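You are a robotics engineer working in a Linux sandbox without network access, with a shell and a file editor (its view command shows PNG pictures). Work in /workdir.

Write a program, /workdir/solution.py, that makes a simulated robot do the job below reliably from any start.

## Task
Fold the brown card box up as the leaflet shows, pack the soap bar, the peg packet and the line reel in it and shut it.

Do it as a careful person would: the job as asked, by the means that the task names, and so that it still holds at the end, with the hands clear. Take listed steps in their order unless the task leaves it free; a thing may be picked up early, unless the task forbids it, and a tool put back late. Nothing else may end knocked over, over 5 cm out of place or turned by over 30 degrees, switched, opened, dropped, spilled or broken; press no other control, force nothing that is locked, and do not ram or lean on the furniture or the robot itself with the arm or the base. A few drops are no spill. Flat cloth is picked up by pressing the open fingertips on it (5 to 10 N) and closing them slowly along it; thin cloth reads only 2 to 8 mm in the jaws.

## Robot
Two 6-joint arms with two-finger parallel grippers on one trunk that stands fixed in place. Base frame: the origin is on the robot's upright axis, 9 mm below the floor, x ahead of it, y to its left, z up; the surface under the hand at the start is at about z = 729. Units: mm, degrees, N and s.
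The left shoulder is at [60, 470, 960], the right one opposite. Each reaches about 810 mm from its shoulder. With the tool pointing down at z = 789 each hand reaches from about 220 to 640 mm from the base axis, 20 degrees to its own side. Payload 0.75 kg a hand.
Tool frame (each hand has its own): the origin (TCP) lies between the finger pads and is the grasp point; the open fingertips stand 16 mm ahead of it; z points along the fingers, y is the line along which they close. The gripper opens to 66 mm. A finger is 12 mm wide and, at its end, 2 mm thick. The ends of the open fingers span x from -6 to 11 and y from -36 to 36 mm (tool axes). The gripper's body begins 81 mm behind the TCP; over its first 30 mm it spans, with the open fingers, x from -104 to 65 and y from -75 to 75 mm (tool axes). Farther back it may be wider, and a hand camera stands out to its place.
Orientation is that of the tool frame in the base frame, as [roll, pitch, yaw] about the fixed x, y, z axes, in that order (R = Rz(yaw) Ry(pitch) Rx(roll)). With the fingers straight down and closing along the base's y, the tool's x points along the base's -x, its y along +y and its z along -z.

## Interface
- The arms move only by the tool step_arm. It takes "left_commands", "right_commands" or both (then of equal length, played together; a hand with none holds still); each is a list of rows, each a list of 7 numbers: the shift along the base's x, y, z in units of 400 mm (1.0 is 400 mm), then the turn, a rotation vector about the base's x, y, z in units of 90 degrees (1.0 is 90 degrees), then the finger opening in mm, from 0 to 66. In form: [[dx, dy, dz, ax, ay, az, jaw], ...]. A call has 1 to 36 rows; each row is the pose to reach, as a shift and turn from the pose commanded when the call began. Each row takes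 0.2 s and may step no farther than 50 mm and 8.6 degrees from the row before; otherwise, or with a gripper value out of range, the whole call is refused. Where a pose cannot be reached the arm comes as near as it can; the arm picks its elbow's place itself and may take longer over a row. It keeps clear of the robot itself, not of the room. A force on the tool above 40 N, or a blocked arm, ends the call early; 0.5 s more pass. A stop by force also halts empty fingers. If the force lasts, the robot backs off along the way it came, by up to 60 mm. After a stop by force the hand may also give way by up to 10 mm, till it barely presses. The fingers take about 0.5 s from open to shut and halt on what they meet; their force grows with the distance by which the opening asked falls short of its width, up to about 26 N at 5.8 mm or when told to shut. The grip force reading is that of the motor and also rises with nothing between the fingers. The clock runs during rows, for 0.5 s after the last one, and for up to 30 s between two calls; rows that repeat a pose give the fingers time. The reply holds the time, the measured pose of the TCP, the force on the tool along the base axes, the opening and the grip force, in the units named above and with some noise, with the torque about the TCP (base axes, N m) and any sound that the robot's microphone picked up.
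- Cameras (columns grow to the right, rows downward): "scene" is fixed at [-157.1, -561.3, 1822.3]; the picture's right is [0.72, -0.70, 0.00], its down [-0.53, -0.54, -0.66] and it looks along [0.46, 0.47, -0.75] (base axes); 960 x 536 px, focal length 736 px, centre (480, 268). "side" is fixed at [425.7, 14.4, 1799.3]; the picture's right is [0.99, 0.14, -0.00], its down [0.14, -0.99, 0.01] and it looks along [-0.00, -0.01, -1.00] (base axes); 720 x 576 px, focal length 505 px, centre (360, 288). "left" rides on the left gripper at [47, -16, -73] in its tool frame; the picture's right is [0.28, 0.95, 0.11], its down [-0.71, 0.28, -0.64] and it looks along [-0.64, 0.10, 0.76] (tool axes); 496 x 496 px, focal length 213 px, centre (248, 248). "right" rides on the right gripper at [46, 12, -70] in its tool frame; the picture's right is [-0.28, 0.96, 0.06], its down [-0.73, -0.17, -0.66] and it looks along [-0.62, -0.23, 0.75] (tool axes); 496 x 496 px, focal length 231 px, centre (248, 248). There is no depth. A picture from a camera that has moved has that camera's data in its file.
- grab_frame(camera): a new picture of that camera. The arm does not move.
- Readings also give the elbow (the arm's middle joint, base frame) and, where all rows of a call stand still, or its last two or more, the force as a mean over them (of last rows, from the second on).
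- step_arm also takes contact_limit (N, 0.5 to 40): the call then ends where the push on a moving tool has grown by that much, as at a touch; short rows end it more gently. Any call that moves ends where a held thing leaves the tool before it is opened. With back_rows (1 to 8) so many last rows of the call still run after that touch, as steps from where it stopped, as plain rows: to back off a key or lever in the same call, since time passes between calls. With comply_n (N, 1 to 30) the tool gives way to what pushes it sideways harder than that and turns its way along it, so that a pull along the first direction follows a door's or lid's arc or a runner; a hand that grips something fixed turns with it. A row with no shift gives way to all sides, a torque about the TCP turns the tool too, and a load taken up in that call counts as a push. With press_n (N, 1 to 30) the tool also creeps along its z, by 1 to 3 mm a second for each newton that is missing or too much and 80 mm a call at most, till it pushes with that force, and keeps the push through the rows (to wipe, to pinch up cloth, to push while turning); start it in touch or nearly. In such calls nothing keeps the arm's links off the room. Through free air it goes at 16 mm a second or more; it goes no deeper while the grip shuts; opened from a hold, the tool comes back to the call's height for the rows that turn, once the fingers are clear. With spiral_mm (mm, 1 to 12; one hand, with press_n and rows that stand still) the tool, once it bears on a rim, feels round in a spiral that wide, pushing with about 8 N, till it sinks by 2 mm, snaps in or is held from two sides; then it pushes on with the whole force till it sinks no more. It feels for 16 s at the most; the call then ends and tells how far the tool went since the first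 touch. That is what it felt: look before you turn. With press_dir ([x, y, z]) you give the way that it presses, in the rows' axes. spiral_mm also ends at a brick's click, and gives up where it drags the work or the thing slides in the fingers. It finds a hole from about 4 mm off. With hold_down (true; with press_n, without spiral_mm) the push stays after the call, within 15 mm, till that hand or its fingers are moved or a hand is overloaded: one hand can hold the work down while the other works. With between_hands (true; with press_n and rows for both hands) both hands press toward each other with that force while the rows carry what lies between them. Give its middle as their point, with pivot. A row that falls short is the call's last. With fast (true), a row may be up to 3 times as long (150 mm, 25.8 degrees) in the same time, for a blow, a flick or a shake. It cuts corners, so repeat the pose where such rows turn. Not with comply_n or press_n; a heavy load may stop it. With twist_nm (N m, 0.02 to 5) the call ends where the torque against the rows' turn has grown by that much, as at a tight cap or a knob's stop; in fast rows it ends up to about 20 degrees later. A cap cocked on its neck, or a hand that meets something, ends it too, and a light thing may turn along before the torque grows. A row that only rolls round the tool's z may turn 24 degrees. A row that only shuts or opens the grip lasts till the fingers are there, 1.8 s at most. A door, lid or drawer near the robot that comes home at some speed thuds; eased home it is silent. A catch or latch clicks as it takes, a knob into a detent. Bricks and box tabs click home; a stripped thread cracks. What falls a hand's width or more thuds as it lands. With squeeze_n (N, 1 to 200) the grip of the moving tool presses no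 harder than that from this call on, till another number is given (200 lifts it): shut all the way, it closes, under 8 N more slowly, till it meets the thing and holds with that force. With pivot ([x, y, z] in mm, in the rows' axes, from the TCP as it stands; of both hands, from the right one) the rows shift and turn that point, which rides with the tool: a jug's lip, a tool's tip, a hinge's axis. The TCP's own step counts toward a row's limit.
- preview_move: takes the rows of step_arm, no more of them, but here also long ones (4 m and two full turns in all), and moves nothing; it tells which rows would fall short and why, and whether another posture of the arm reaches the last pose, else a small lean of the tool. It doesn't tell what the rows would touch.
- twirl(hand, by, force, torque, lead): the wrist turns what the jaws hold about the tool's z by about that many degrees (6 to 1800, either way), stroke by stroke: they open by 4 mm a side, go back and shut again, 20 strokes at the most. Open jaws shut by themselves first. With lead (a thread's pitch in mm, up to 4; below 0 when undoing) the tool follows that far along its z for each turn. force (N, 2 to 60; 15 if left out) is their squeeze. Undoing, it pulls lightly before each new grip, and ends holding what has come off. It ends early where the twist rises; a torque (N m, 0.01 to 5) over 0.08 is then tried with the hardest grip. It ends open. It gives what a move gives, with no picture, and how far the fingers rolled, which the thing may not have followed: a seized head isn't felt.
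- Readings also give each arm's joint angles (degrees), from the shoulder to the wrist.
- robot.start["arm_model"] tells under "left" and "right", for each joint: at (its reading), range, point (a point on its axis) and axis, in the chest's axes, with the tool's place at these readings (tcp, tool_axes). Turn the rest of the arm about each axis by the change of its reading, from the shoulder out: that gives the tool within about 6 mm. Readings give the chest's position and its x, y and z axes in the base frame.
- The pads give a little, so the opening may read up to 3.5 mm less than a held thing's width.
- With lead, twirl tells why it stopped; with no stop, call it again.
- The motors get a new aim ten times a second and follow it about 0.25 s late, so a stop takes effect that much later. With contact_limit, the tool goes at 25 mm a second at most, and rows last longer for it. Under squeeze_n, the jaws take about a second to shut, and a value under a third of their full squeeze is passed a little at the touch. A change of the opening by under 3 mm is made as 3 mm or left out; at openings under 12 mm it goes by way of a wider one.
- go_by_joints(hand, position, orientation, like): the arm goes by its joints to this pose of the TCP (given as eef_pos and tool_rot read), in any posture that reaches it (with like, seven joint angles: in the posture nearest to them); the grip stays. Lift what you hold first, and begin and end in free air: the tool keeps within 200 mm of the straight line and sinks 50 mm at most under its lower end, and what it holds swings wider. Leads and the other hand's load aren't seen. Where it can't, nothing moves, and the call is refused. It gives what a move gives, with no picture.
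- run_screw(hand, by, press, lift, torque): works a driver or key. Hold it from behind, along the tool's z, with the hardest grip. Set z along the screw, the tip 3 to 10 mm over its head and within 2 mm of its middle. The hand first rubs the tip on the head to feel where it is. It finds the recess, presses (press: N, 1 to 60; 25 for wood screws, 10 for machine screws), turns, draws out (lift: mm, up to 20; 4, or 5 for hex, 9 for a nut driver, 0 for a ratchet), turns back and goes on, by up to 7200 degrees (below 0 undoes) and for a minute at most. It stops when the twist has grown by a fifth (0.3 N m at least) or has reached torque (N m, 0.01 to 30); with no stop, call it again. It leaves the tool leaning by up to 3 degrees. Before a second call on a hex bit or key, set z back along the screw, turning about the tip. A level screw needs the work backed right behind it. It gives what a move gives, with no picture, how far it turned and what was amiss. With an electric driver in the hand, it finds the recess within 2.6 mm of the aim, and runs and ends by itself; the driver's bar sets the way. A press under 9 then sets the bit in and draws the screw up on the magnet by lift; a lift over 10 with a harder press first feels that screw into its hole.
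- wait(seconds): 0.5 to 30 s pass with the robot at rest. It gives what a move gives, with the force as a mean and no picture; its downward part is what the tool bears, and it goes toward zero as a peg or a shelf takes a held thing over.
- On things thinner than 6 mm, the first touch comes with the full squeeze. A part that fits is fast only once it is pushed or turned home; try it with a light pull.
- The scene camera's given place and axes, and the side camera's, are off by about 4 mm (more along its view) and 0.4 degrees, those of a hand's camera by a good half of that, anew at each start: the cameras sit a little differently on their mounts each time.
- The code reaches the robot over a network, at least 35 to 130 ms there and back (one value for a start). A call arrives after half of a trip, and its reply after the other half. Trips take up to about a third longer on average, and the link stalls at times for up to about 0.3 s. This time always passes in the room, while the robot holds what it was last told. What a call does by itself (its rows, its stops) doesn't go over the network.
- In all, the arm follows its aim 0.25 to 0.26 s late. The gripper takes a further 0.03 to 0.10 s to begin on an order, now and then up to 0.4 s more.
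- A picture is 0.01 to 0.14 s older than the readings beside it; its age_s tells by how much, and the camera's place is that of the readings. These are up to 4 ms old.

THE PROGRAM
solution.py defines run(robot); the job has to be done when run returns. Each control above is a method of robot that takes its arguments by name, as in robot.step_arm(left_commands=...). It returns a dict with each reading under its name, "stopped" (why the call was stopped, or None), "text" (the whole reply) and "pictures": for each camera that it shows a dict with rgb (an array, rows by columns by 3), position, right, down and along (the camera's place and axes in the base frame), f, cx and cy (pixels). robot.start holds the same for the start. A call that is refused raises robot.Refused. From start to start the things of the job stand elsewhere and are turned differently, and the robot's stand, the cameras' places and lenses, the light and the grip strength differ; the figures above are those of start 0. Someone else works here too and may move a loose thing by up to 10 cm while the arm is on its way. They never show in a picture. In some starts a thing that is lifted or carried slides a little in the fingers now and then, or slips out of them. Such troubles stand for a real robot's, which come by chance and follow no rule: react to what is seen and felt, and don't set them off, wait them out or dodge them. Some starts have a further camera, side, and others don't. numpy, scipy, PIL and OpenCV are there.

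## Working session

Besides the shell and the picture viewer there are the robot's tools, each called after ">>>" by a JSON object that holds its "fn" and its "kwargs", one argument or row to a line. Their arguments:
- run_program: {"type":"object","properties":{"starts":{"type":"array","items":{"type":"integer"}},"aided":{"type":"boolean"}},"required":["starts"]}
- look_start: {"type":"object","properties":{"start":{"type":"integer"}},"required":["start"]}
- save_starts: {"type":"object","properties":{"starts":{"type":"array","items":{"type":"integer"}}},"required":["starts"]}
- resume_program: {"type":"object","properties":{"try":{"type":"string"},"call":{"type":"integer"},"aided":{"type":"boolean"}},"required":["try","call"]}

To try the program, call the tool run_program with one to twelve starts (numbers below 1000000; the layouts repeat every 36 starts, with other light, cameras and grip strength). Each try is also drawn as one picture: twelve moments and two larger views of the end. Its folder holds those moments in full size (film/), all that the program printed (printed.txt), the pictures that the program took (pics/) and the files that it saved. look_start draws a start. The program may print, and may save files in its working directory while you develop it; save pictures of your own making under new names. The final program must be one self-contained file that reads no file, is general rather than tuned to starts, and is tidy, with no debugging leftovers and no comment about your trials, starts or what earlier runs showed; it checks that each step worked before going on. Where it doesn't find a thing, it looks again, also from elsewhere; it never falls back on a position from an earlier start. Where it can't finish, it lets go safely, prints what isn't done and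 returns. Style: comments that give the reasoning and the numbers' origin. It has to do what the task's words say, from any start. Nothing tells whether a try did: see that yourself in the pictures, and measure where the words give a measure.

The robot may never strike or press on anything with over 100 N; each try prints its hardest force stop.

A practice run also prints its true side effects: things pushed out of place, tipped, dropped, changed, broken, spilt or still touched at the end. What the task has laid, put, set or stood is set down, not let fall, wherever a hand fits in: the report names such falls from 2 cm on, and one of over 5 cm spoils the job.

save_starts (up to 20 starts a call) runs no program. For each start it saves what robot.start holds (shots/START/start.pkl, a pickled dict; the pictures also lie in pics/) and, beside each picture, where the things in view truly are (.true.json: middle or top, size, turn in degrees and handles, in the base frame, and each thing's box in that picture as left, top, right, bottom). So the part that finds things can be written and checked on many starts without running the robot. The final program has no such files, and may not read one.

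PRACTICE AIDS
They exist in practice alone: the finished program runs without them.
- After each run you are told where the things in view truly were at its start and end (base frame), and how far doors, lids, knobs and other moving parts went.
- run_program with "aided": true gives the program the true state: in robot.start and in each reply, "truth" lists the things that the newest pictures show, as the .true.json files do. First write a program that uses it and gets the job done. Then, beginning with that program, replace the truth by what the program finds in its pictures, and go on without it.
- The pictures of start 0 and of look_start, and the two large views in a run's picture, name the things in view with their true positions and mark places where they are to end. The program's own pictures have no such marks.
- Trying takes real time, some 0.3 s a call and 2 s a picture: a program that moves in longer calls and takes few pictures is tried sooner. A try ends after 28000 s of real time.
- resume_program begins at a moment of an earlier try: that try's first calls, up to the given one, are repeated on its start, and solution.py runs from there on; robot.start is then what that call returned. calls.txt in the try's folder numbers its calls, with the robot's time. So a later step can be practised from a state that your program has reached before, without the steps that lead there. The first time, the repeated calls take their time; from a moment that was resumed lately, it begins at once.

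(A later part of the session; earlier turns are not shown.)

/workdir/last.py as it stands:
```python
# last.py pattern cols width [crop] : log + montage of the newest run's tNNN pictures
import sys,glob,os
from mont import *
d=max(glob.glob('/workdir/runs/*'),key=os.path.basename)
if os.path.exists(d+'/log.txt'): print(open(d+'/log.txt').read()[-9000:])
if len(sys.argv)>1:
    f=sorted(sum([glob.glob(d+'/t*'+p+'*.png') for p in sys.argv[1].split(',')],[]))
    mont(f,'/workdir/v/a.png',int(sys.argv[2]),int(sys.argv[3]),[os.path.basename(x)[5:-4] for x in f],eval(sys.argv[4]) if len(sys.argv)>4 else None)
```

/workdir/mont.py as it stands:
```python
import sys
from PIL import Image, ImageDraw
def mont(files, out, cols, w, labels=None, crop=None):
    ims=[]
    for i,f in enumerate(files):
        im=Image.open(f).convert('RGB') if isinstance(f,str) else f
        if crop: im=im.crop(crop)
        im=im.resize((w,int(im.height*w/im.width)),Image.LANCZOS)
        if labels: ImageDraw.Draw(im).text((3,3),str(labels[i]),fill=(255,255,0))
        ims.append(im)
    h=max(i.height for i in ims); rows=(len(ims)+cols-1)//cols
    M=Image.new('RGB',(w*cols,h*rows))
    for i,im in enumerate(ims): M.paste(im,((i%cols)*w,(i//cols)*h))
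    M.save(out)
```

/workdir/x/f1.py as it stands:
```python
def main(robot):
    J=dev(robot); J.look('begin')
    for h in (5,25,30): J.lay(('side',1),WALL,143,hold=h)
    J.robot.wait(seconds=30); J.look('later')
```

>>> {"fn": "resume_program", "kwargs": {
  "try": "049_start18",
  "call": 160,
  "aided": true
}}

```text
start 18: the program ran to its end; ended at 376 s after 41 calls; force stops 2, the hardest at 49 N; side effects: none; picture: runs/050_start18/film.png
truly, at the start (base frame, mm): brown card box middle [392.0, 46.0, 720.0], turned -4.0 degrees; soap bar middle [319.0, -212.0, 734.0], turned 91.0 degrees; brown card box inside top [392.0, 48.0, 721.0], turned -4.0 degrees; peg packet middle [422.0, -238.0, 734.0], turned -42.0 degrees; line reel middle [489.0, -291.0, 734.0], turned 123.0 degrees; small white tray middle [406.0, -248.0, 725.0], turned -103.0 degrees; brown card box inner wall middle [381.0, -126.0, 720.0], turned to -0.0 degrees (shut 90.0, open 0.0); brown card box left side middle [270.0, 54.0, 720.0], turned to 0.0 degrees (shut 90.0, open 0.0); brown card box wall top middle [382.0, -97.0, 720.0], turned to -0.0 degrees (shut 90.0, open 0.0); brown card box back wall middle [399.0, 161.0, 720.0], turned to -0.0 degrees (shut 90.0, open 0.0); brown card box left back ear middle [278.0, 168.0, 720.0], turned to 0.0 degrees (shut 90.0, open 0.0); brown card box front wall middle [384.0, -69.0, 720.0], turned to -0.0 degrees (shut 90.0, open 0.0); brown card box left front ear middle [263.0, -61.0, 720.0], turned to -0.0 degrees (shut 90.0, open 0.0); brown card box right side middle [514.0, 38.0, 720.0], turned to 0.0 degrees (shut 90.0, open 0.0); brown card box right front ear middle [506.0, -77.0, 720.0], turned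 to -0.0 degrees (shut 90.0, open 0.0); brown card box right back ear middle [521.0, 152.0, 720.0], turned to 0.0 degrees (shut 90.0, open 0.0)
truly, at the end (base frame, mm): brown card box middle [390.0, 350.0, 720.0], turned -11.0 degrees; soap bar middle [319.0, -212.0, 734.0], turned 91.0 degrees; brown card box inside top [390.0, 351.0, 721.0], turned -11.0 degrees; peg packet middle [422.0, -238.0, 734.0], turned -42.0 degrees; line reel middle [489.0, -291.0, 734.0], turned 123.0 degrees; brown card box right side middle [488.0, 331.0, 745.0], turned to 81.3 degrees (shut 90.0, open 0.0); brown card box right front ear middle [467.0, 218.0, 745.0], turned to -1.3 degrees (shut 90.0, open 0.0); brown card box right back ear middle [511.0, 443.0, 745.0], turned to -1.3 degrees (shut 90.0, open 0.0); brown card box front wall middle [368.0, 237.0, 720.0], turned to 0.1 degrees (shut 90.0, open 0.0); brown card box back wall middle [411.0, 462.0, 720.0], turned to -0.0 degrees (shut 90.0, open 0.0); brown card box wall top middle [363.0, 208.0, 720.0], turned to -0.1 degrees (shut 90.0, open 0.0); brown card box inner wall middle [357.0, 181.0, 720.0], turned to -0.0 degrees (shut 90.0, open 0.0); brown card box left side middle [292.0, 368.0, 745.0], turned to 82.7 degrees (shut 90.0, open 0.0); brown card box left front ear middle [266.0, 257.0, 745.0], turned to -8.6 degrees (shut 90.0, open 0.0); brown card box right lid wing middle [543.0, 552.0, 720.0], turned to 0.1 degrees (shut 90.0, open 0.0); brown card box left back ear middle [309.0, 481.0, 745.0], turned to -8.6 degrees (shut 90.0, open 0.0)
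truly, parts that move: brown card box inner wall turns from 90 (shut) to 0 (open) degrees: -0 at the start, -0.1 to -0 on the way, -0 at the end; brown card box left side turns from 90 (shut) to 0 (open) degrees: 0 at the start, 0 to 146.8 on the way, 82.7 at the end; brown card box wall top turns from 90 (shut) to 0 (open) degrees: -0 at the start, -0.1 to -0 on the way, -0.1 at the end; brown card box back wall turns from 90 (shut) to 0 (open) degrees: -0 at the start, -0 to 0.1 on the way, -0 at the end; brown card box left back ear turns from 90 (shut) to 0 (open) degrees: 0 at the start, -27 to 0.1 on the way, -8.6 at the end; brown card box front wall turns from 90 (shut) to 0 (open) degrees: -0 at the start, -0.1 to 0.1 on the way, 0.1 at the end; brown card box left front ear turns from 90 (shut) to 0 (open) degrees: -0 at the start, -27 to -0 on the way, -8.6 at the end; brown card box right side turns from 90 (shut) to 0 (open) degrees: 0 at the start, 0 to 136.5 on the way, 81.3 at the end
```

```bash
cd /workdir && python3 last.py | sed 's/np.float64//g' | cut -c1-130 | grep -v "# crease"
```

```text
resumed 236_104_64_154 [236.1 103.9  64.  154.4]
160 begin [403.9 346.7 719.8] yaw -10.1 tilt 0 s-=82.8 e--=-8.6 s+=42.8 e++=0.8
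  # [ 22. 143.  39.  14.]
    in -18.7,3.7 out -8.7,11.8 (126.3) F [ 8.2  0.6 16. ] o 12.9 g 3.0 133.9 
173 laid [397.5 349.  720. ] yaw -10.5 tilt 0 s-=82.7 e--=-8.6 e-+=-8.6 s+=77.6
  # [ 48. 143.  32.  31.]
    in -45.0,2.9 out -18.8,19.4 (134.1) F [ 6.8  0.8 16.2] o 30.9 g 4.1 136.5 
186 laid [393.6 349.3 720. ] yaw -10.6 tilt 0 s-=82.7 e--=-8.6 e-+=-8.6 s+=81.3 e+-=-0.9 e++=-0.9
  # [ 50. 143.  30.  33.]
    in -47.7,2.9 out -18.3,20.0 (132.4) F [ 6.9  0.6 14.8] o 34.0 g 1.9 135.4 
196 laid [389.7 349.7 720. ] yaw -10.9 tilt 0 s-=82.7 e--=-8.6 e-+=-8.6 s+=81.3 e+-=-1.3 e++=-1.3
199 later [389.7 349.7 720. ] yaw -10.9 tilt 0 s-=82.7 e--=-8.6 e-+=-8.6 s+=81.3 e+-=-1.3 e++=-1.3
```

```bash
cd /workdir && ls && wc -l src/*.py dev.py x/f1.py
```

```text
__pycache__
an1.py
an2.py
an3.py
an4.py
an5.py
an6.py
an7.py
an8.py
build.sh
cal.pkl
dev.py
fake.py
kin.py
last.py
lib.py
mont.py
pics
runs
shots
solution.py
src
start0
state
util.py
v
x
   84 src/a_base.py
  232 src/b_arm.py
  248 src/c_model.py
   39 src/e_fold.py
  260 src/f_job.py
   91 dev.py
    4 x/f1.py
  958 total
```

```bash
cd /workdir && cat src/a_base.py src/b_arm.py
```

```text
import re

import cv2
import numpy as np
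from scipy import ndimage
from scipy.spatial.transform import Rotation

HANDS = ("left", "right")
X, Y, Z = np.eye(3)


class Failed(Exception):
    """A step could not be done; the text says which."""


# ---------------------------------------------------------------- poses

def unit(v):
    v = np.asarray(v, float)
    return v / np.linalg.norm(v, axis=-1, keepdims=True)


def rot(v):
    """Rotation matrix of a rotation vector (radians)."""
    a = float(np.sqrt(v[0] ** 2 + v[1] ** 2 + v[2] ** 2))
    if a < 1e-12:
        return np.eye(3)
    x, y, z = v[0] / a, v[1] / a, v[2] / a
    k = np.array([[0, -z, y], [z, 0, -x], [-y, x, 0]])
    return np.eye(3) + np.sin(a) * k + (1 - np.cos(a)) * k @ k


def turn(axis, degrees):
    return rot(np.asarray(axis, float) * np.radians(degrees))


def rotvec(r):
    v = 0.5 * np.array([r[2, 1] - r[1, 2], r[0, 2] - r[2, 0], r[1, 0] - r[0, 1]])
    sin, cos = np.sqrt(v @ v), (r[0, 0] + r[1, 1] + r[2, 2] - 1) / 2
    if cos < -0.99:
        return Rotation.from_matrix(r[:3, :3]).as_rotvec()
    return v * (np.arctan2(sin, cos) / sin if sin > 1e-12 else 1)


def pose(p=(0, 0, 0), r=None):
    t = np.eye(4)
    t[:3, 3] = p
    if r is not None:
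        t[:3, :3] = r
    return t


def inverse(t):
    return pose(-t[:3, :3].T @ t[:3, 3], t[:3, :3].T)


def apply(t, points):
    return np.asarray(points, float) @ t[:3, :3].T + t[:3, 3]


def about(point, axis, degrees):
    """The motion that turns things about a line."""
    r = turn(axis, degrees)
    return pose(point - r @ point, r)


def gap(a, b):
    """Shift and rotation vector that lead from pose a to pose b."""
    return b[:3, 3] - a[:3, 3], rotvec(b[:3, :3] @ a[:3, :3].T)


def blend(a, b, f):
    shift, spin = gap(a, b)
    return pose(a[:3, 3] + f * shift, rot(f * spin) @ a[:3, :3])


def heading(v):
    return np.degrees(np.arctan2(v[1], v[0]))


def wrap(degrees, period=360):
    return (degrees + period / 2) % period - period / 2


# ---------------------------------------------------------------- arms

TIP = np.array([3.5, 0, 16])
JOINTS = [0, 1, 3, 4, 5, 6]     # the third of the seven readings is a dummy
BAND = np.array([0.15, 0.65, 0.33, 0.15, 0.17, 0.2])
STICK = np.array([0.08, 0.25, 0.2, 0.3, 0.3, 0.3])
SAG = np.array([0.16, 0.16, 0.1, 0.47, 0.56, 1.16])


class Arm:
    def __init__(self, start, hand):
        self.hand = hand
        model = start["arm_model"][hand]
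        chest = pose(start["chest position"], np.array(start["chest axes"]).T)
        self.at = np.array(model["at"])[JOINTS]
        self.limits = np.array(model["range"])[JOINTS].T + [[3], [-3]]
        self.points = apply(chest, np.array(model["point"])[JOINTS])
        self.axes = unit(np.array(model["axis"])[JOINTS] @ chest[:3, :3].T)
        u, _, v = np.linalg.svd(np.array(model["tool_axes"]).T)
        self.tool = chest @ pose(model["tcp"], u @ v)
        self.shoulder = self.points[1]
        self.error = np.zeros(N_ERROR)
        self.jaw = 66.0
        self.push = np.zeros(3)
        self.read(start)
        self.lead = 0.18 * SAG * self.loads(self.q)
        self.command = self.order(self.q, self.lead)
        self.aim = self.q.copy()

    def chain(self, q):
        t, axes, points = np.eye(4), [], []
        for axis, point, angle in zip(self.axes, self.points, q - self.at):
            t = t @ about(point, axis, angle)
            axes.append(t[:3, :3] @ axis)
            points.append(t[:3, :3] @ point + t[:3, 3])
        return t @ self.tool, np.array(axes), np.array(points)

    def solve(self, goal, q):
        q = np.array(q, float)
        for _ in range(40):
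            t, axes, points = self.chain(q)
            shift, spin = gap(t, goal)
            miss = np.r_[shift, 200 * spin]
            if miss @ miss < 1e-3:
                break
            jac = np.c_[np.cross(axes, t[:3, 3] - points), 200 * axes].T
            step = np.degrees(np.linalg.solve(jac.T @ jac + 25 * np.eye(6), jac.T @ miss))
            q = np.clip(q + step * min(1, 20 / abs(step).max()), *self.limits)
        return q, np.sqrt(miss @ miss)

    def read(self, reply):
        h = self.hand
        self.reading = pose(reply[h + "_eef_pos"], Rotation.from_euler("xyz", reply[h + "_tool_rot"], degrees=True).as_matrix())
        self.q = np.array(reply[h + "_joint angles"])[JOINTS]
        t, axes, points = self.chain(self.q)
        shift, spin = gap(t, self.reading)
        jac = np.c_[np.cross(axes, t[:3, 3] - points), 60 * axes].T
        self.q += np.degrees(np.linalg.solve(jac.T @ jac + 3600 * np.eye(6), jac.T @ np.r_[shift, 60 * spin]))
        self.opening = reply[h + "_finger_gap"]
        self.force = np.array(reply.get(h + "_mean force", reply[h + "_force"]))

    def loads(self, q):
        """Gravity's moment about each joint, in N m, for rough link weights."""
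        t, axes, points = self.chain(q)
        out = np.zeros(6)
        for place, newtons, joints in ((points[2], 8, 2), (points[4], 5, 3), (apply(t, [-10, 0, -110]), 8, 6)):
            arm = place - points[:joints]
            out[:joints] += newtons * (arm[:, 0] * axes[:joints, 1] - arm[:, 1] * axes[:joints, 0]) / 1000
        return out

    def slack(self, q, error=None):
        error = self.error if error is None else error
        return error[:6] + error[6:12] * self.loads(q)

    def true(self, q=None):
        q = self.q if q is None else q
        return self.chain(q + self.slack(q))[0]

    def joints_for(self, goal, q):
        real, miss = self.solve(goal, q + self.slack(q))
        return real - self.slack(real - self.slack(real)), miss

    def posture(self, goal):
        """Joint angles for a pose, with the wrist bent downward."""
        waist = -heading(goal[:3, 3] - 180 * goal[:3, 2] - self.shoulder)
        q = np.array([waist, 30, 90, 0, 55, 0.0])
        q[5] = np.clip(np.degrees(gap(self.chain(q)[0], goal)[1] @ self.chain(q)[1][5]), -165, 165)
        return self.joints_for(goal, q)

    def strain(self, goals, floor):
        """How awkward a run of poses is: near the joints' limits, a straight wrist or the deck."""
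        q, _ = self.posture(goals[0][0])
        worst = 0
        for goal, _ in goals:
            q, miss = self.joints_for(goal, q)
            hull = apply(goal, HULL)
            room = min(np.maximum(hull[:, 0] - DECK_X, hull[:, 2] - DECK_Z).min(), hull[:, 2].min() - floor - 10)
            margin = np.minimum(q - self.limits[0], self.limits[1] - q).min()
            worst = max(worst, 100 * (miss > 1) + max(0, 12 - margin) + max(0, 30 - abs(q[4])) + 5 * max(0, 5 - room))
        return worst

    def order(self, q, lead):
        t, axes, points = self.chain(q)
        pushing = np.cross(axes, apply(t, TIP) - points) @ self.push / 1000
        lead = np.where(lead * pushing < -0.2, 0, lead)
        return self.chain(q + lead + SAG * (1.45 * pushing - self.loads(q)))[0]

    def band(self, q):
        band = BAND.copy()
        band[1] += 0.07 * abs(self.loads(q)[1])
        return band


N_ERROR = 12


class Hands:
    def __init__(self, robot):
        self.robot = robot
        self.arms = {h: Arm(robot.start, h) for h in HANDS}
        self.left, self.right = self.arms["left"], self.arms["right"]
        self.reply = robot.start

    def route(self, arm, goals, pace):
        """Joint angles and jaw openings, row by row, through a list of (pose, opening)."""
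        q, jaw, rows = arm.aim, arm.jaw, []
        here = arm.true(q)
        for goal in goals:
            goal, opening = goal if isinstance(goal, tuple) else (goal, jaw)
            shift, spin = gap(here, goal)
            n = int(max(1, np.ceil(np.linalg.norm(shift) / pace - 0.05), np.ceil(np.degrees(np.linalg.norm(spin)) / min(7, 1.5 + pace / 3))))
            for i in range(1, n + 1):
                q, miss = arm.joints_for(blend(here, goal, i / n), q)
                if miss > 3 and i == n:
                    raise Failed(f"the {arm.hand} arm does not reach {goal[:3, 3].round()} {q.round()}")
                rows.append((q, jaw + (opening - jaw) * i / n))
            here, jaw = goal, opening
        return rows

    def move(self, pace=30, free=HANDS, rest=1, options=None, **goals):
        routes = {h: self.route(self.arms[h], g if isinstance(g, list) else [g], pace) for h, g in goals.items()}
        return self.play(routes, free, rest, options)

    def travel(self, hand, goal, height):
        """Rise to a height, swing over by the joints and come down on the goal."""
        arm = self.arms[hand]
        here, (there, jaw) = arm.true(arm.aim), goal
        over = [pose(max(0, height - t[2, 3]) * Z) @ t for t in (here, there)]
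        rows = self.route(arm, over[:1], 35)
        end, miss = arm.posture(there)
        if miss > 3:
            raise Failed(f"the {hand} arm does not reach {there[:3, 3].round()}")
        down = [end]
        steps = int((over[1][2, 3] - there[2, 3]) / 30) + 1
        for i in range(steps):
            down.append(arm.joints_for(blend(there, over[1], (i + 1) / steps), down[-1])[0])
        first, last = rows[-1][0], down.pop()
        n = int(max(abs(last - first).max() / 7.5, np.linalg.norm(gap(*over)[0]) / 40)) + 1
        rows += [(first + (last - first) * (i + 1) / n, jaw) for i in range(n)] + [(q, jaw) for q in down[::-1]]
        return self.play({hand: rows})

    def play(self, routes, free=HANDS, rest=1, options=None):
        n = max(len(r) for r in routes.values())
        state = {h: (self.arms[h].aim, self.arms[h].lead, self.arms[h].jaw) for h in routes}
        plan = {h: [] for h in routes}
        for i in range(n):
            new, pause = {}, False
            for h, route in routes.items():
                arm = self.arms[h]
                q0, lead0, _ = state[h]
                q, jaw = route[min(i, len(route) - 1)]
                band = arm.band(q)
                lead = np.clip(lead0 + 20 * (q - q0), -band, band)
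                pause |= abs(lead - lead0)[1] > 1.0 and not arm.push.any()
                new[h] = (q, lead, jaw)
            for h in routes:
                q, lead, jaw = new[h]
                if pause:
                    plan[h].append((self.arms[h].order(state[h][0], lead), state[h][2]))
                plan[h].append((self.arms[h].order(q, lead), jaw))
            state = new
        self.heard = ""
        steps = [dict(zip(plan, step)) for step in zip(*plan.values())]
        steps += steps[-1:] * rest
        while steps:
            steps = steps[self.send(steps, options or {}):]
            if self.reply["stopped"] and "left the tool" not in self.reply["stopped"]:
                break
        for h, arm in self.arms.items():
            arm.read(self.reply)
            if h in routes:
                arm.aim, arm.lead = state[h][:2]
                if self.reply["stopped"]:
                    arm.aim, arm.lead = arm.q.copy(), np.zeros(6)
                elif h in free:
                    band = arm.band(arm.q) + STICK
                    arm.lead = np.clip(arm.aim + arm.lead - arm.q, -band, band)
                    arm.aim = arm.q.copy()
                arm.command = arm.order(arm.aim, arm.lead)
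        return self.reply["stopped"]


    def send(self, steps, options):
        """Play as many of the steps as one call holds; tell how many are done."""
        last = {h: self.arms[h].command for h in steps[0]}
        rows = []
        for i, step in enumerate(steps):
            gaps = [gap(last[h], t) for h, (t, _) in step.items()]
            parts = int(max(max(np.linalg.norm(s) / 49, np.degrees(np.linalg.norm(w)) / 8.4) for s, w in gaps)) + 1
            if rows and (len(rows) + parts > 36 or any(np.linalg.norm(gap(self.arms[h].command, t)[1]) > 2.8 for h, (t, _) in step.items())):
                break
            rows += [(i, {h: (blend(last[h], t, (k + 1) / parts), jaw) for h, (t, jaw) in step.items()}) for k in range(parts)]
            last = {h: t for h, (t, _) in step.items()}
        call = dict(options)
        for h in last:
            arm = self.arms[h]
            call[h + "_commands"] = [[*map(float, np.concatenate(gap(arm.command, row[h][0])) / np.repeat([400, np.pi / 2], 3)), float(row[h][1])] for _, row in rows]
            arm.command, arm.jaw = rows[-1][1][h]
        self.reply = self.robot.step_arm(**call)
        self.heard += " ".join(l for l in self.reply["text"].splitlines() if "click" in l or "sound" in l or "thud" in l)
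        if "short" in self.reply["text"] or self.reply["stopped"]:
            print("MOVE", self.reply["t"], self.reply["stopped"], [l for l in self.reply["text"].splitlines() if "short" in l])
        if not self.reply["stopped"]:
            return rows[-1][0] + 1
        number = re.search(r"row (\d+)", self.reply["stopped"])
        done, row = rows[min(len(rows), int(number[1])) - 1 if number else -1]
        for h in last:
            arm = self.arms[h]
            arm.read(self.reply)
            arm.command, arm.jaw = arm.reading, row[h][1]
        return done + 1
```

```bash
cd /workdir && cat src/c_model.py src/e_fold.py
```

```text
# ---------------------------------------------------------------- the blank

CARD = 2.8
HALF_U, HALF_V, WALL = 96.6, 89.1, 51.1
EAR_V = 85.7


def mirrored(half):
    return half + [(-u, v) for u, v in half[::-1]]


def die_cut():
    """name: (parent, point of the crease, its axis, outline), in the flat blank's frame."""
    cut = {
        "base": (None, (0, 0), X, mirrored([(96.6, -89.1), (96.6, 89.1)])),
        "front": ("base", (0, -89.1), -X, mirrored([(98, -140.2), (98, -96), (96.6, -89.1)])),
        "top": ("front", (0, -140.2), -X, mirrored([(93.5, -147), (93.5, -140.2)])),
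        "inner": ("top", (0, -147), -X, mirrored([(36, -196.7), (38, -200), (70, -200), (72, -196.7), (91, -196.7), (93.5, -147)])),
        "back": ("base", (0, 89.1), X, mirrored([(96.6, 89.1), (96.6, 140.2)])),
        "lid": ("back", (0, 140.2), X, mirrored([(92.1, 140.2), (92.1, 308.6)])),
        "flap": ("lid", (0, 308.6), X, mirrored([(87.5, 308.6), (75.4, 351)])),
    }
    for s in (-1, 1):
        cut["side", s] = ("base", (s * 96.6, 0), -s * Y, [(s * u, v) for u, v in [(96.6, -85.7), (147.7, -85.7), (147.7, 85.7), (96.6, 85.7)]])
        cut["wing", s] = ("lid", (s * 92.1, 224), -s * Y, [(s * u, v) for u, v in [(92.1, 146), (103, 149), (113, 156.5), (122, 167), (135, 193), (135, 284.8), (92.1, 301.5)]])
        for e in (-1, 1):
            cut["ear", s, e] = (("side", s), (s * 122, e * 85.7), e * X, [(s * u, e * v) for u, v in [(99.7, 85.7), (146, 85.7), (146, 125.5), (136, 145 - 0.7 * e), (99.7, 145 - 0.7 * e)]])
    return cut


CUT = die_cut()
PANELS = list(CUT)
SLOTS = [[(s * 36, -85.0), (s * 72, -85.0), (s * 72, -79.8), (s * 36, -79.8)] for s in (-1, 1)]


def inside(outline, points):
    """Which of the points (n by 2) lie in a polygon."""
    a = np.asarray(outline, float)
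    b = np.roll(a, -1, 0)
    u, v = points[:, :1], points[:, 1:2]
    cross = (a[:, 1] > v) != (b[:, 1] > v)
    at = a[:, 0] + (v - a[:, 1]) * (b[:, 0] - a[:, 0]) / (b[:, 1] - a[:, 1] + 1e-12)
    return (cross & (u < at)).sum(1) % 2 == 1


def edge_samples(spacing=7):
    """Points on the cut edges and creases: panel number, place, outward normal, is it a crease."""
    rows = []
    for k, name in enumerate(PANELS):
        _, point, axis, outline = CUT[name]
        for ring in [outline] + (SLOTS if name == "base" else []):
            ring, hole = np.array(ring, float), ring is not outline
            for a, b in zip(ring, np.roll(ring, -1, 0)):
                n = int(np.linalg.norm(b - a) / spacing)
                if n == 0:
                    continue
                places = a + (b - a) * ((np.arange(n) + 0.5) / n)[:, None]
                out = unit([b[1] - a[1], a[0] - b[0]])
                if inside(ring, places[:1] + 0.1 * out)[0] != hole:
                    out = -out
                for p in places:
                    beyond = [other for other in PANELS if other != name and inside(CUT[other][3], (p + 0.3 * out)[None])[0]]
                    if not beyond or beyond[0] == CUT[name][0]:
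                        rows.append((k, *p, 0, *out, 0, bool(beyond)))
    rows = np.array(rows)
    return rows[:, 0].astype(int), rows[:, 1:4], rows[:, 4:7], rows[:, 7] > 0


EDGE_PANEL, EDGE_PLACE, EDGE_OUT, EDGE_CREASE = edge_samples()


def frames(angles):
    """Pose of each panel in the box's frame, for crease angles given by name."""
    out = {None: np.eye(4)}
    for name, (parent, point, axis, _) in CUT.items():
        angle = angles.get(name, 0)
        out[name] = out[parent] @ about(np.array([*point, 0.0]), axis, angle) if angle else out[parent]
    return out


# ---------------------------------------------------------------- pictures

class View:
    def __init__(self, picture):
        self.rgb = np.ascontiguousarray(picture["rgb"])
        u, _, v = np.linalg.svd(np.array([picture["right"], picture["down"], picture["along"]], float).T)
        self.given = pose(picture["position"], u @ v)
        self.place = self.given.copy()
        self.f, self.centre = picture["f"], np.array([picture["cx"], picture["cy"]]) - 0.5
        r, g, b = cv2.split(np.log(self.rgb.astype(np.float32) + 12))
        self.tones = cv2.merge([(r + g + b) / 3, r - g, (r + g) / 2 - b])
        light = cv2.GaussianBlur(self.rgb[..., 0], (0, 0), 1)
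        dark = (light < 0.36 * np.percentile(light, 85)).astype(np.uint8)
        self.dark = cv2.dilate(cv2.morphologyEx(dark, cv2.MORPH_OPEN, np.ones((7, 7), np.uint8)), np.ones((7, 7), np.uint8))

    def project(self, points, place=None):
        p = apply(inverse(self.place if place is None else place), points)
        return self.centre + self.f * p[..., :2] / np.maximum(p[..., 2:], 5)

    def cast(self, pixels, z):
        """Where the pixels' rays meet the level plane at height z."""
        pixels = np.asarray(pixels, float)
        rays = np.concatenate([(pixels - self.centre) / self.f, np.ones_like(pixels[..., :1])], -1) @ self.place[:3, :3].T
        return self.place[:3, 3] + rays * (z - self.place[2, 3]) / np.minimum(rays[..., 2:], -1e-3)


def sample(image, pixels, outside=0):
    flat = pixels.reshape(len(pixels), -1, 2).astype(np.float32)
    got = cv2.remap(image, flat[..., 0], flat[..., 1], cv2.INTER_LINEAR, borderMode=cv2.BORDER_CONSTANT, borderValue=outside)
    return got.reshape(pixels.shape[:-1] + image.shape[2:])


def hidden(points, eye, panels, own=None):
    """Which points a panel hides from the eye."""
    out = np.zeros(len(points), bool)
    for k, name in enumerate(PANELS):
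        back = inverse(panels[k])
        e, p = apply(back, eye), apply(back, points)
        test = np.flatnonzero((p[:, 2] * np.sign(e[2]) < -0.5) & (own != k))
        hit = p[test] + (e - p[test]) * (p[test, 2] / (p[test, 2] - e[2]))[:, None]
        out[test] |= inside(CUT[name][3], hit)
    return out


def panel_poses(box, angles):
    f = frames(angles)
    return np.array([box @ f[name] for name in PANELS])


class Edges:
    """The box's edges that a view should show, and how well the picture backs each at each sideways offset."""

    def __init__(self, view, place, panels, reach, skip=()):
        eye = place[:3, 3]
        t = panels[EDGE_PANEL]
        mid = np.einsum("nij,nj->ni", t[:, :3, :3], EDGE_PLACE) + t[:, :3, 3]
        out, up = np.einsum("nij,nj->ni", t[:, :3, :3], EDGE_OUT), t[:, :3, 2]
        sight = unit(eye - mid)
        face = np.sign((sight * up).sum(1))
        pixel = view.project(mid, place)
        along = view.project(mid + np.cross(up, out), place) - pixel
        scale = np.linalg.norm(along, axis=1) + 1e-9
        along /= scale[:, None]
        normal = along[:, ::-1] * [1, -1]
        across = ((view.project(mid + out, place) - pixel) * normal).sum(1)
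        thick = abs(((view.project(mid + up, place) - pixel) * normal).sum(1)) * CARD
        parent = panels[[PANELS.index(CUT[n][0] or n) for n in PANELS]][EDGE_PANEL][:, :3, 2]
        bent = EDGE_CREASE & ((parent * up).sum(1) < 0.94)
        rim = ~EDGE_CREASE & ((sight * out).sum(1) > 0) & (thick > 0.35)
        lift = np.where(rim, 0, face * CARD / 2)
        self.local = EDGE_PLACE + lift[:, None] * Z
        pixel = view.project(mid + up * lift[:, None], place)
        size = view.rgb.shape[1::-1]
        keep = (apply(inverse(place), mid)[:, 2] > 25) & (pixel > 3).all(1) & (pixel < np.subtract(size, 4)).all(1)
        keep &= ~np.isin(EDGE_PANEL, [PANELS.index(n) for n in skip])
        keep &= ~EDGE_CREASE | bent | ((abs(across) > 0.3) & (face > 0))
        keep[keep] = ~hidden((mid + 2 * sight)[keep], eye, panels, EDGE_PANEL[keep])
        keep &= sample(view.dark, pixel[None], 1)[0] == 0
        self.index = np.flatnonzero(keep)
        self.view, self.reach = view, reach
        self.local, self.panel, self.pixel, self.normal = self.local[keep], EDGE_PANEL[keep], pixel[keep], normal[keep]
        self.weight = np.clip(scale[keep] * 7 / 6, 0.3, 1)
        self.offsets = np.arange(-reach, reach + 1.0)
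        if not keep.any():
            self.score = np.zeros((0, len(self.offsets)))
            return
        rim, bent, crease = rim[keep], bent[keep], EDGE_CREASE[keep]
        span = np.arange(-reach - 9, reach + 10.0)
        run = np.linspace(-1, 1, 7) * np.clip(3.5 * scale[keep], 3, 7)[:, None]
        grid = self.pixel[:, None, None] + span[:, None, None] * self.normal[:, None, None] + run[:, None, :, None] * along[keep][:, None, None]
        profile = sample(view.tones, grid).mean(2)
        blind = ndimage.maximum_filter1d(sample(view.dark, grid, 1).max(2), 5, 1) > 0
        slope = ndimage.gaussian_filter1d(profile, 1.2, 1, order=1)
        step = np.sqrt(((slope / [0.016, 0.0045, 0.008]) ** 2).sum(2))
        width = np.where(crease, 1.7 * abs(across[keep]), 0.5 * thick[keep])
        ridge = np.zeros_like(step)
        sigmas = np.array([1.0, 1.5, 2.2, 3.2])
        nearest = abs(np.log(width[:, None] / sigmas + 1e-9)).argmin(1)
        for k, sigma in enumerate(sigmas):
            line = profile[nearest == k, :, 0]
            smooth = ndimage.gaussian_filter1d(line, 0.7 * sigma, 1)
            d = int(round(2.2 * sigma))
            left, right = np.roll(smooth, d, 1) - smooth, np.roll(smooth, -d, 1) - smooth
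            ridge[nearest == k] = np.maximum(0, np.minimum((left + right) / 2, 2 * np.minimum(left, right)))
        raw = np.where((crease & ~bent)[:, None], ridge / 0.022, np.where(rim[:, None], np.maximum(ridge / 0.04, np.minimum(0.6 * step, 1.5 + 0.02 * step)), step))
        raw = ndimage.gaussian_filter1d(raw, 0.6, 1)
        score = raw ** 2 / (raw ** 2 + 3) * (raw / (ndimage.maximum_filter1d(raw, 7, 1) + 1e-6)) ** 4
        self.score = np.where(blind, 0.1, score)[:, 9:-9]

    def shift(self, place, panels):
        t = panels[self.panel]
        points = np.einsum("nij,nj->ni", t[:, :3, :3], self.local) + t[:, :3, 3]
        return ((self.view.project(points, place) - self.pixel) * self.normal).sum(1)


def align(views, scene, spread, skip=(), search=True, x=None):
    """Fit numbers x (prior: zero, give or take spread) so that the edges of scene(x) lie on those in the views.

    scene(x) gives the cameras' poses and the panels' poses.
    """
    spread = np.asarray(spread, float)
    n = len(spread)
    x = np.zeros(n) if x is None else np.asarray(x) / spread
    rng = np.random.default_rng(0)
    for reach in (36, 10, 6) if search else (10, 6):
        places, panels = scene(x * spread)
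        edges = [Edges(v, p, panels, reach, skip) for v, p in zip(views, places)]
        columns = []
        for k in range(n):
            places, panels = scene((x + 0.01 * np.eye(n)[k]) * spread)
            columns.append(np.concatenate([e.shift(p, panels) for e, p in zip(edges, places)]) / 0.01)
        jac = np.array(columns).T
        score, weight = np.concatenate([e.score for e in edges]), np.concatenate([e.weight for e in edges])
        if len(score) < 10:
            return x * spread, np.diag(spread ** 2), 0.0
        offsets, rows = edges[0].offsets, np.arange(len(score))
        d = np.zeros(n)
        if reach > 10:
            crowd = rng.normal(size=(600, n))
            crowd[0] = 0
            for blur in (6, 6, 4, 4, 2.5, 2.5, 1.5, 1.5):
                soft = ndimage.gaussian_filter1d(score, blur, 1, mode="nearest") * blur ** 0.5
                soft = (soft - soft.mean(1, keepdims=True)) * weight[:, None]
                soft[:, [0, -1]] = 0
                at = np.clip(np.rint(crowd @ jac.T).astype(int) + reach, 0, 2 * reach)
                merit = soft[rows, at].sum(1) - 0.25 * ((x + crowd) ** 2).sum(1)
                best = crowd[np.argsort(-merit)[:30]]
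                shape = np.linalg.cholesky(np.linalg.inv(n * jac.T @ jac / len(jac) / blur ** 2 + 4 * np.eye(n)))
                crowd = np.r_[best, np.repeat(best, 15, 0) + rng.normal(size=(450, n)) @ shape.T]
            d = best[0]
        for sigma in {36: (3, 2.5, 2, 2), 10: (3, 2.5, 2, 2, 1.5, 1.5), 6: (1.5, 1.5, 1.2, 1.2, 1.2, 1.2)}[reach]:
            near = score * np.exp(-0.5 * ((offsets - (jac @ d)[:, None]) / sigma) ** 2)
            total = near.sum(1)
            trust = 0.5 * weight * total ** 2 / (total ** 2 + 0.3) / sigma ** 2
            info = jac.T @ (jac * trust[:, None]) + np.eye(n)
            d = np.linalg.solve(info, jac.T @ (trust * (near @ offsets) / (total + 1e-9)) - x)
        x = x + d
    support = (weight * np.minimum(total, 1)).sum() / (weight.sum() + 5)
    return x * spread, np.linalg.inv(info) * np.outer(spread, spread), support


def nudge(t, x, centre=None):
    """Pose t shifted by x[:3] (mm) and turned by x[3:6] (degrees, base axes) about a centre."""
    centre = t[:3, 3] if centre is None else centre
    r = rot(np.radians(x[3:6]))
    return pose(centre + x[:3] - r @ centre, r) @ t


# ---------------------------------------------------------------- hand poses at a crease

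DECK_X, DECK_Z = 178, 842
BLOCKS = np.array([[[-15, 15], [-75, 75], [-100, -75]], [[-115, -35], [-30, 30], [-145, -93]], [[30, 67], [-25, 25], [-97, -73]], [[-35, 35], [-35, 35], [-170, -100]]], float)
HULL = np.array([[x, y, z] for xs, ys, zs in BLOCKS for x in xs for y in ys for z in zs])


def polar(r, degrees, off=0.0):
    """A point r along a flap that stands at this angle and off to its outer side: (outward, up) from the crease."""
    a = np.radians(degrees)
    return np.array([r * np.cos(a) + off * np.sin(a), r * np.sin(a) - off * np.cos(a)])


class Crease:
    """Hand poses in the plane across a crease."""

    def __init__(self, box, angles, name, along=0.0, tilt=0.0, flip=1):
        parent, point, axis, _ = CUT[name]
        out = np.cross(Z, axis)
        self.frame = box @ frames(angles)[parent] @ pose(np.array([*point, 0]) + along * abs(axis), np.array([axis, out, Z]).T)
        self.rest = turn(Y, tilt) @ np.diag([-flip, flip, -1.0])
        self.flip = flip
        self.corner = 3.7 - 4.7 * np.clip(self.rest[2, 0] * 20, -1, 1)

    def hand(self, point, lean, opening, tip=0, jaw=None):
        """The outer (1) or inner (-1) fingertip, or their middle, at a point; the hand leans inward."""
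        r = turn(X, lean) @ self.rest
        t = self.frame @ pose([0, *point] - r @ [self.corner, tip * self.flip * opening / 2, 16], r)
        return t, float(np.clip(opening if jaw is None else jaw, 0, 66))

    def pinned(self, inset, lean, opening, jaw=None, up=0):
        """The inner fingertip on the card; as the hand leans, the tip rolls onto its 2 mm thick back."""
        return self.hand([-inset, 1 + up + 2.5 * np.sin(np.radians(max(0, lean)))], lean, opening, -1, jaw)


def lifted(goal, by):
    return pose(by * Z) @ goal[0], goal[1]
```

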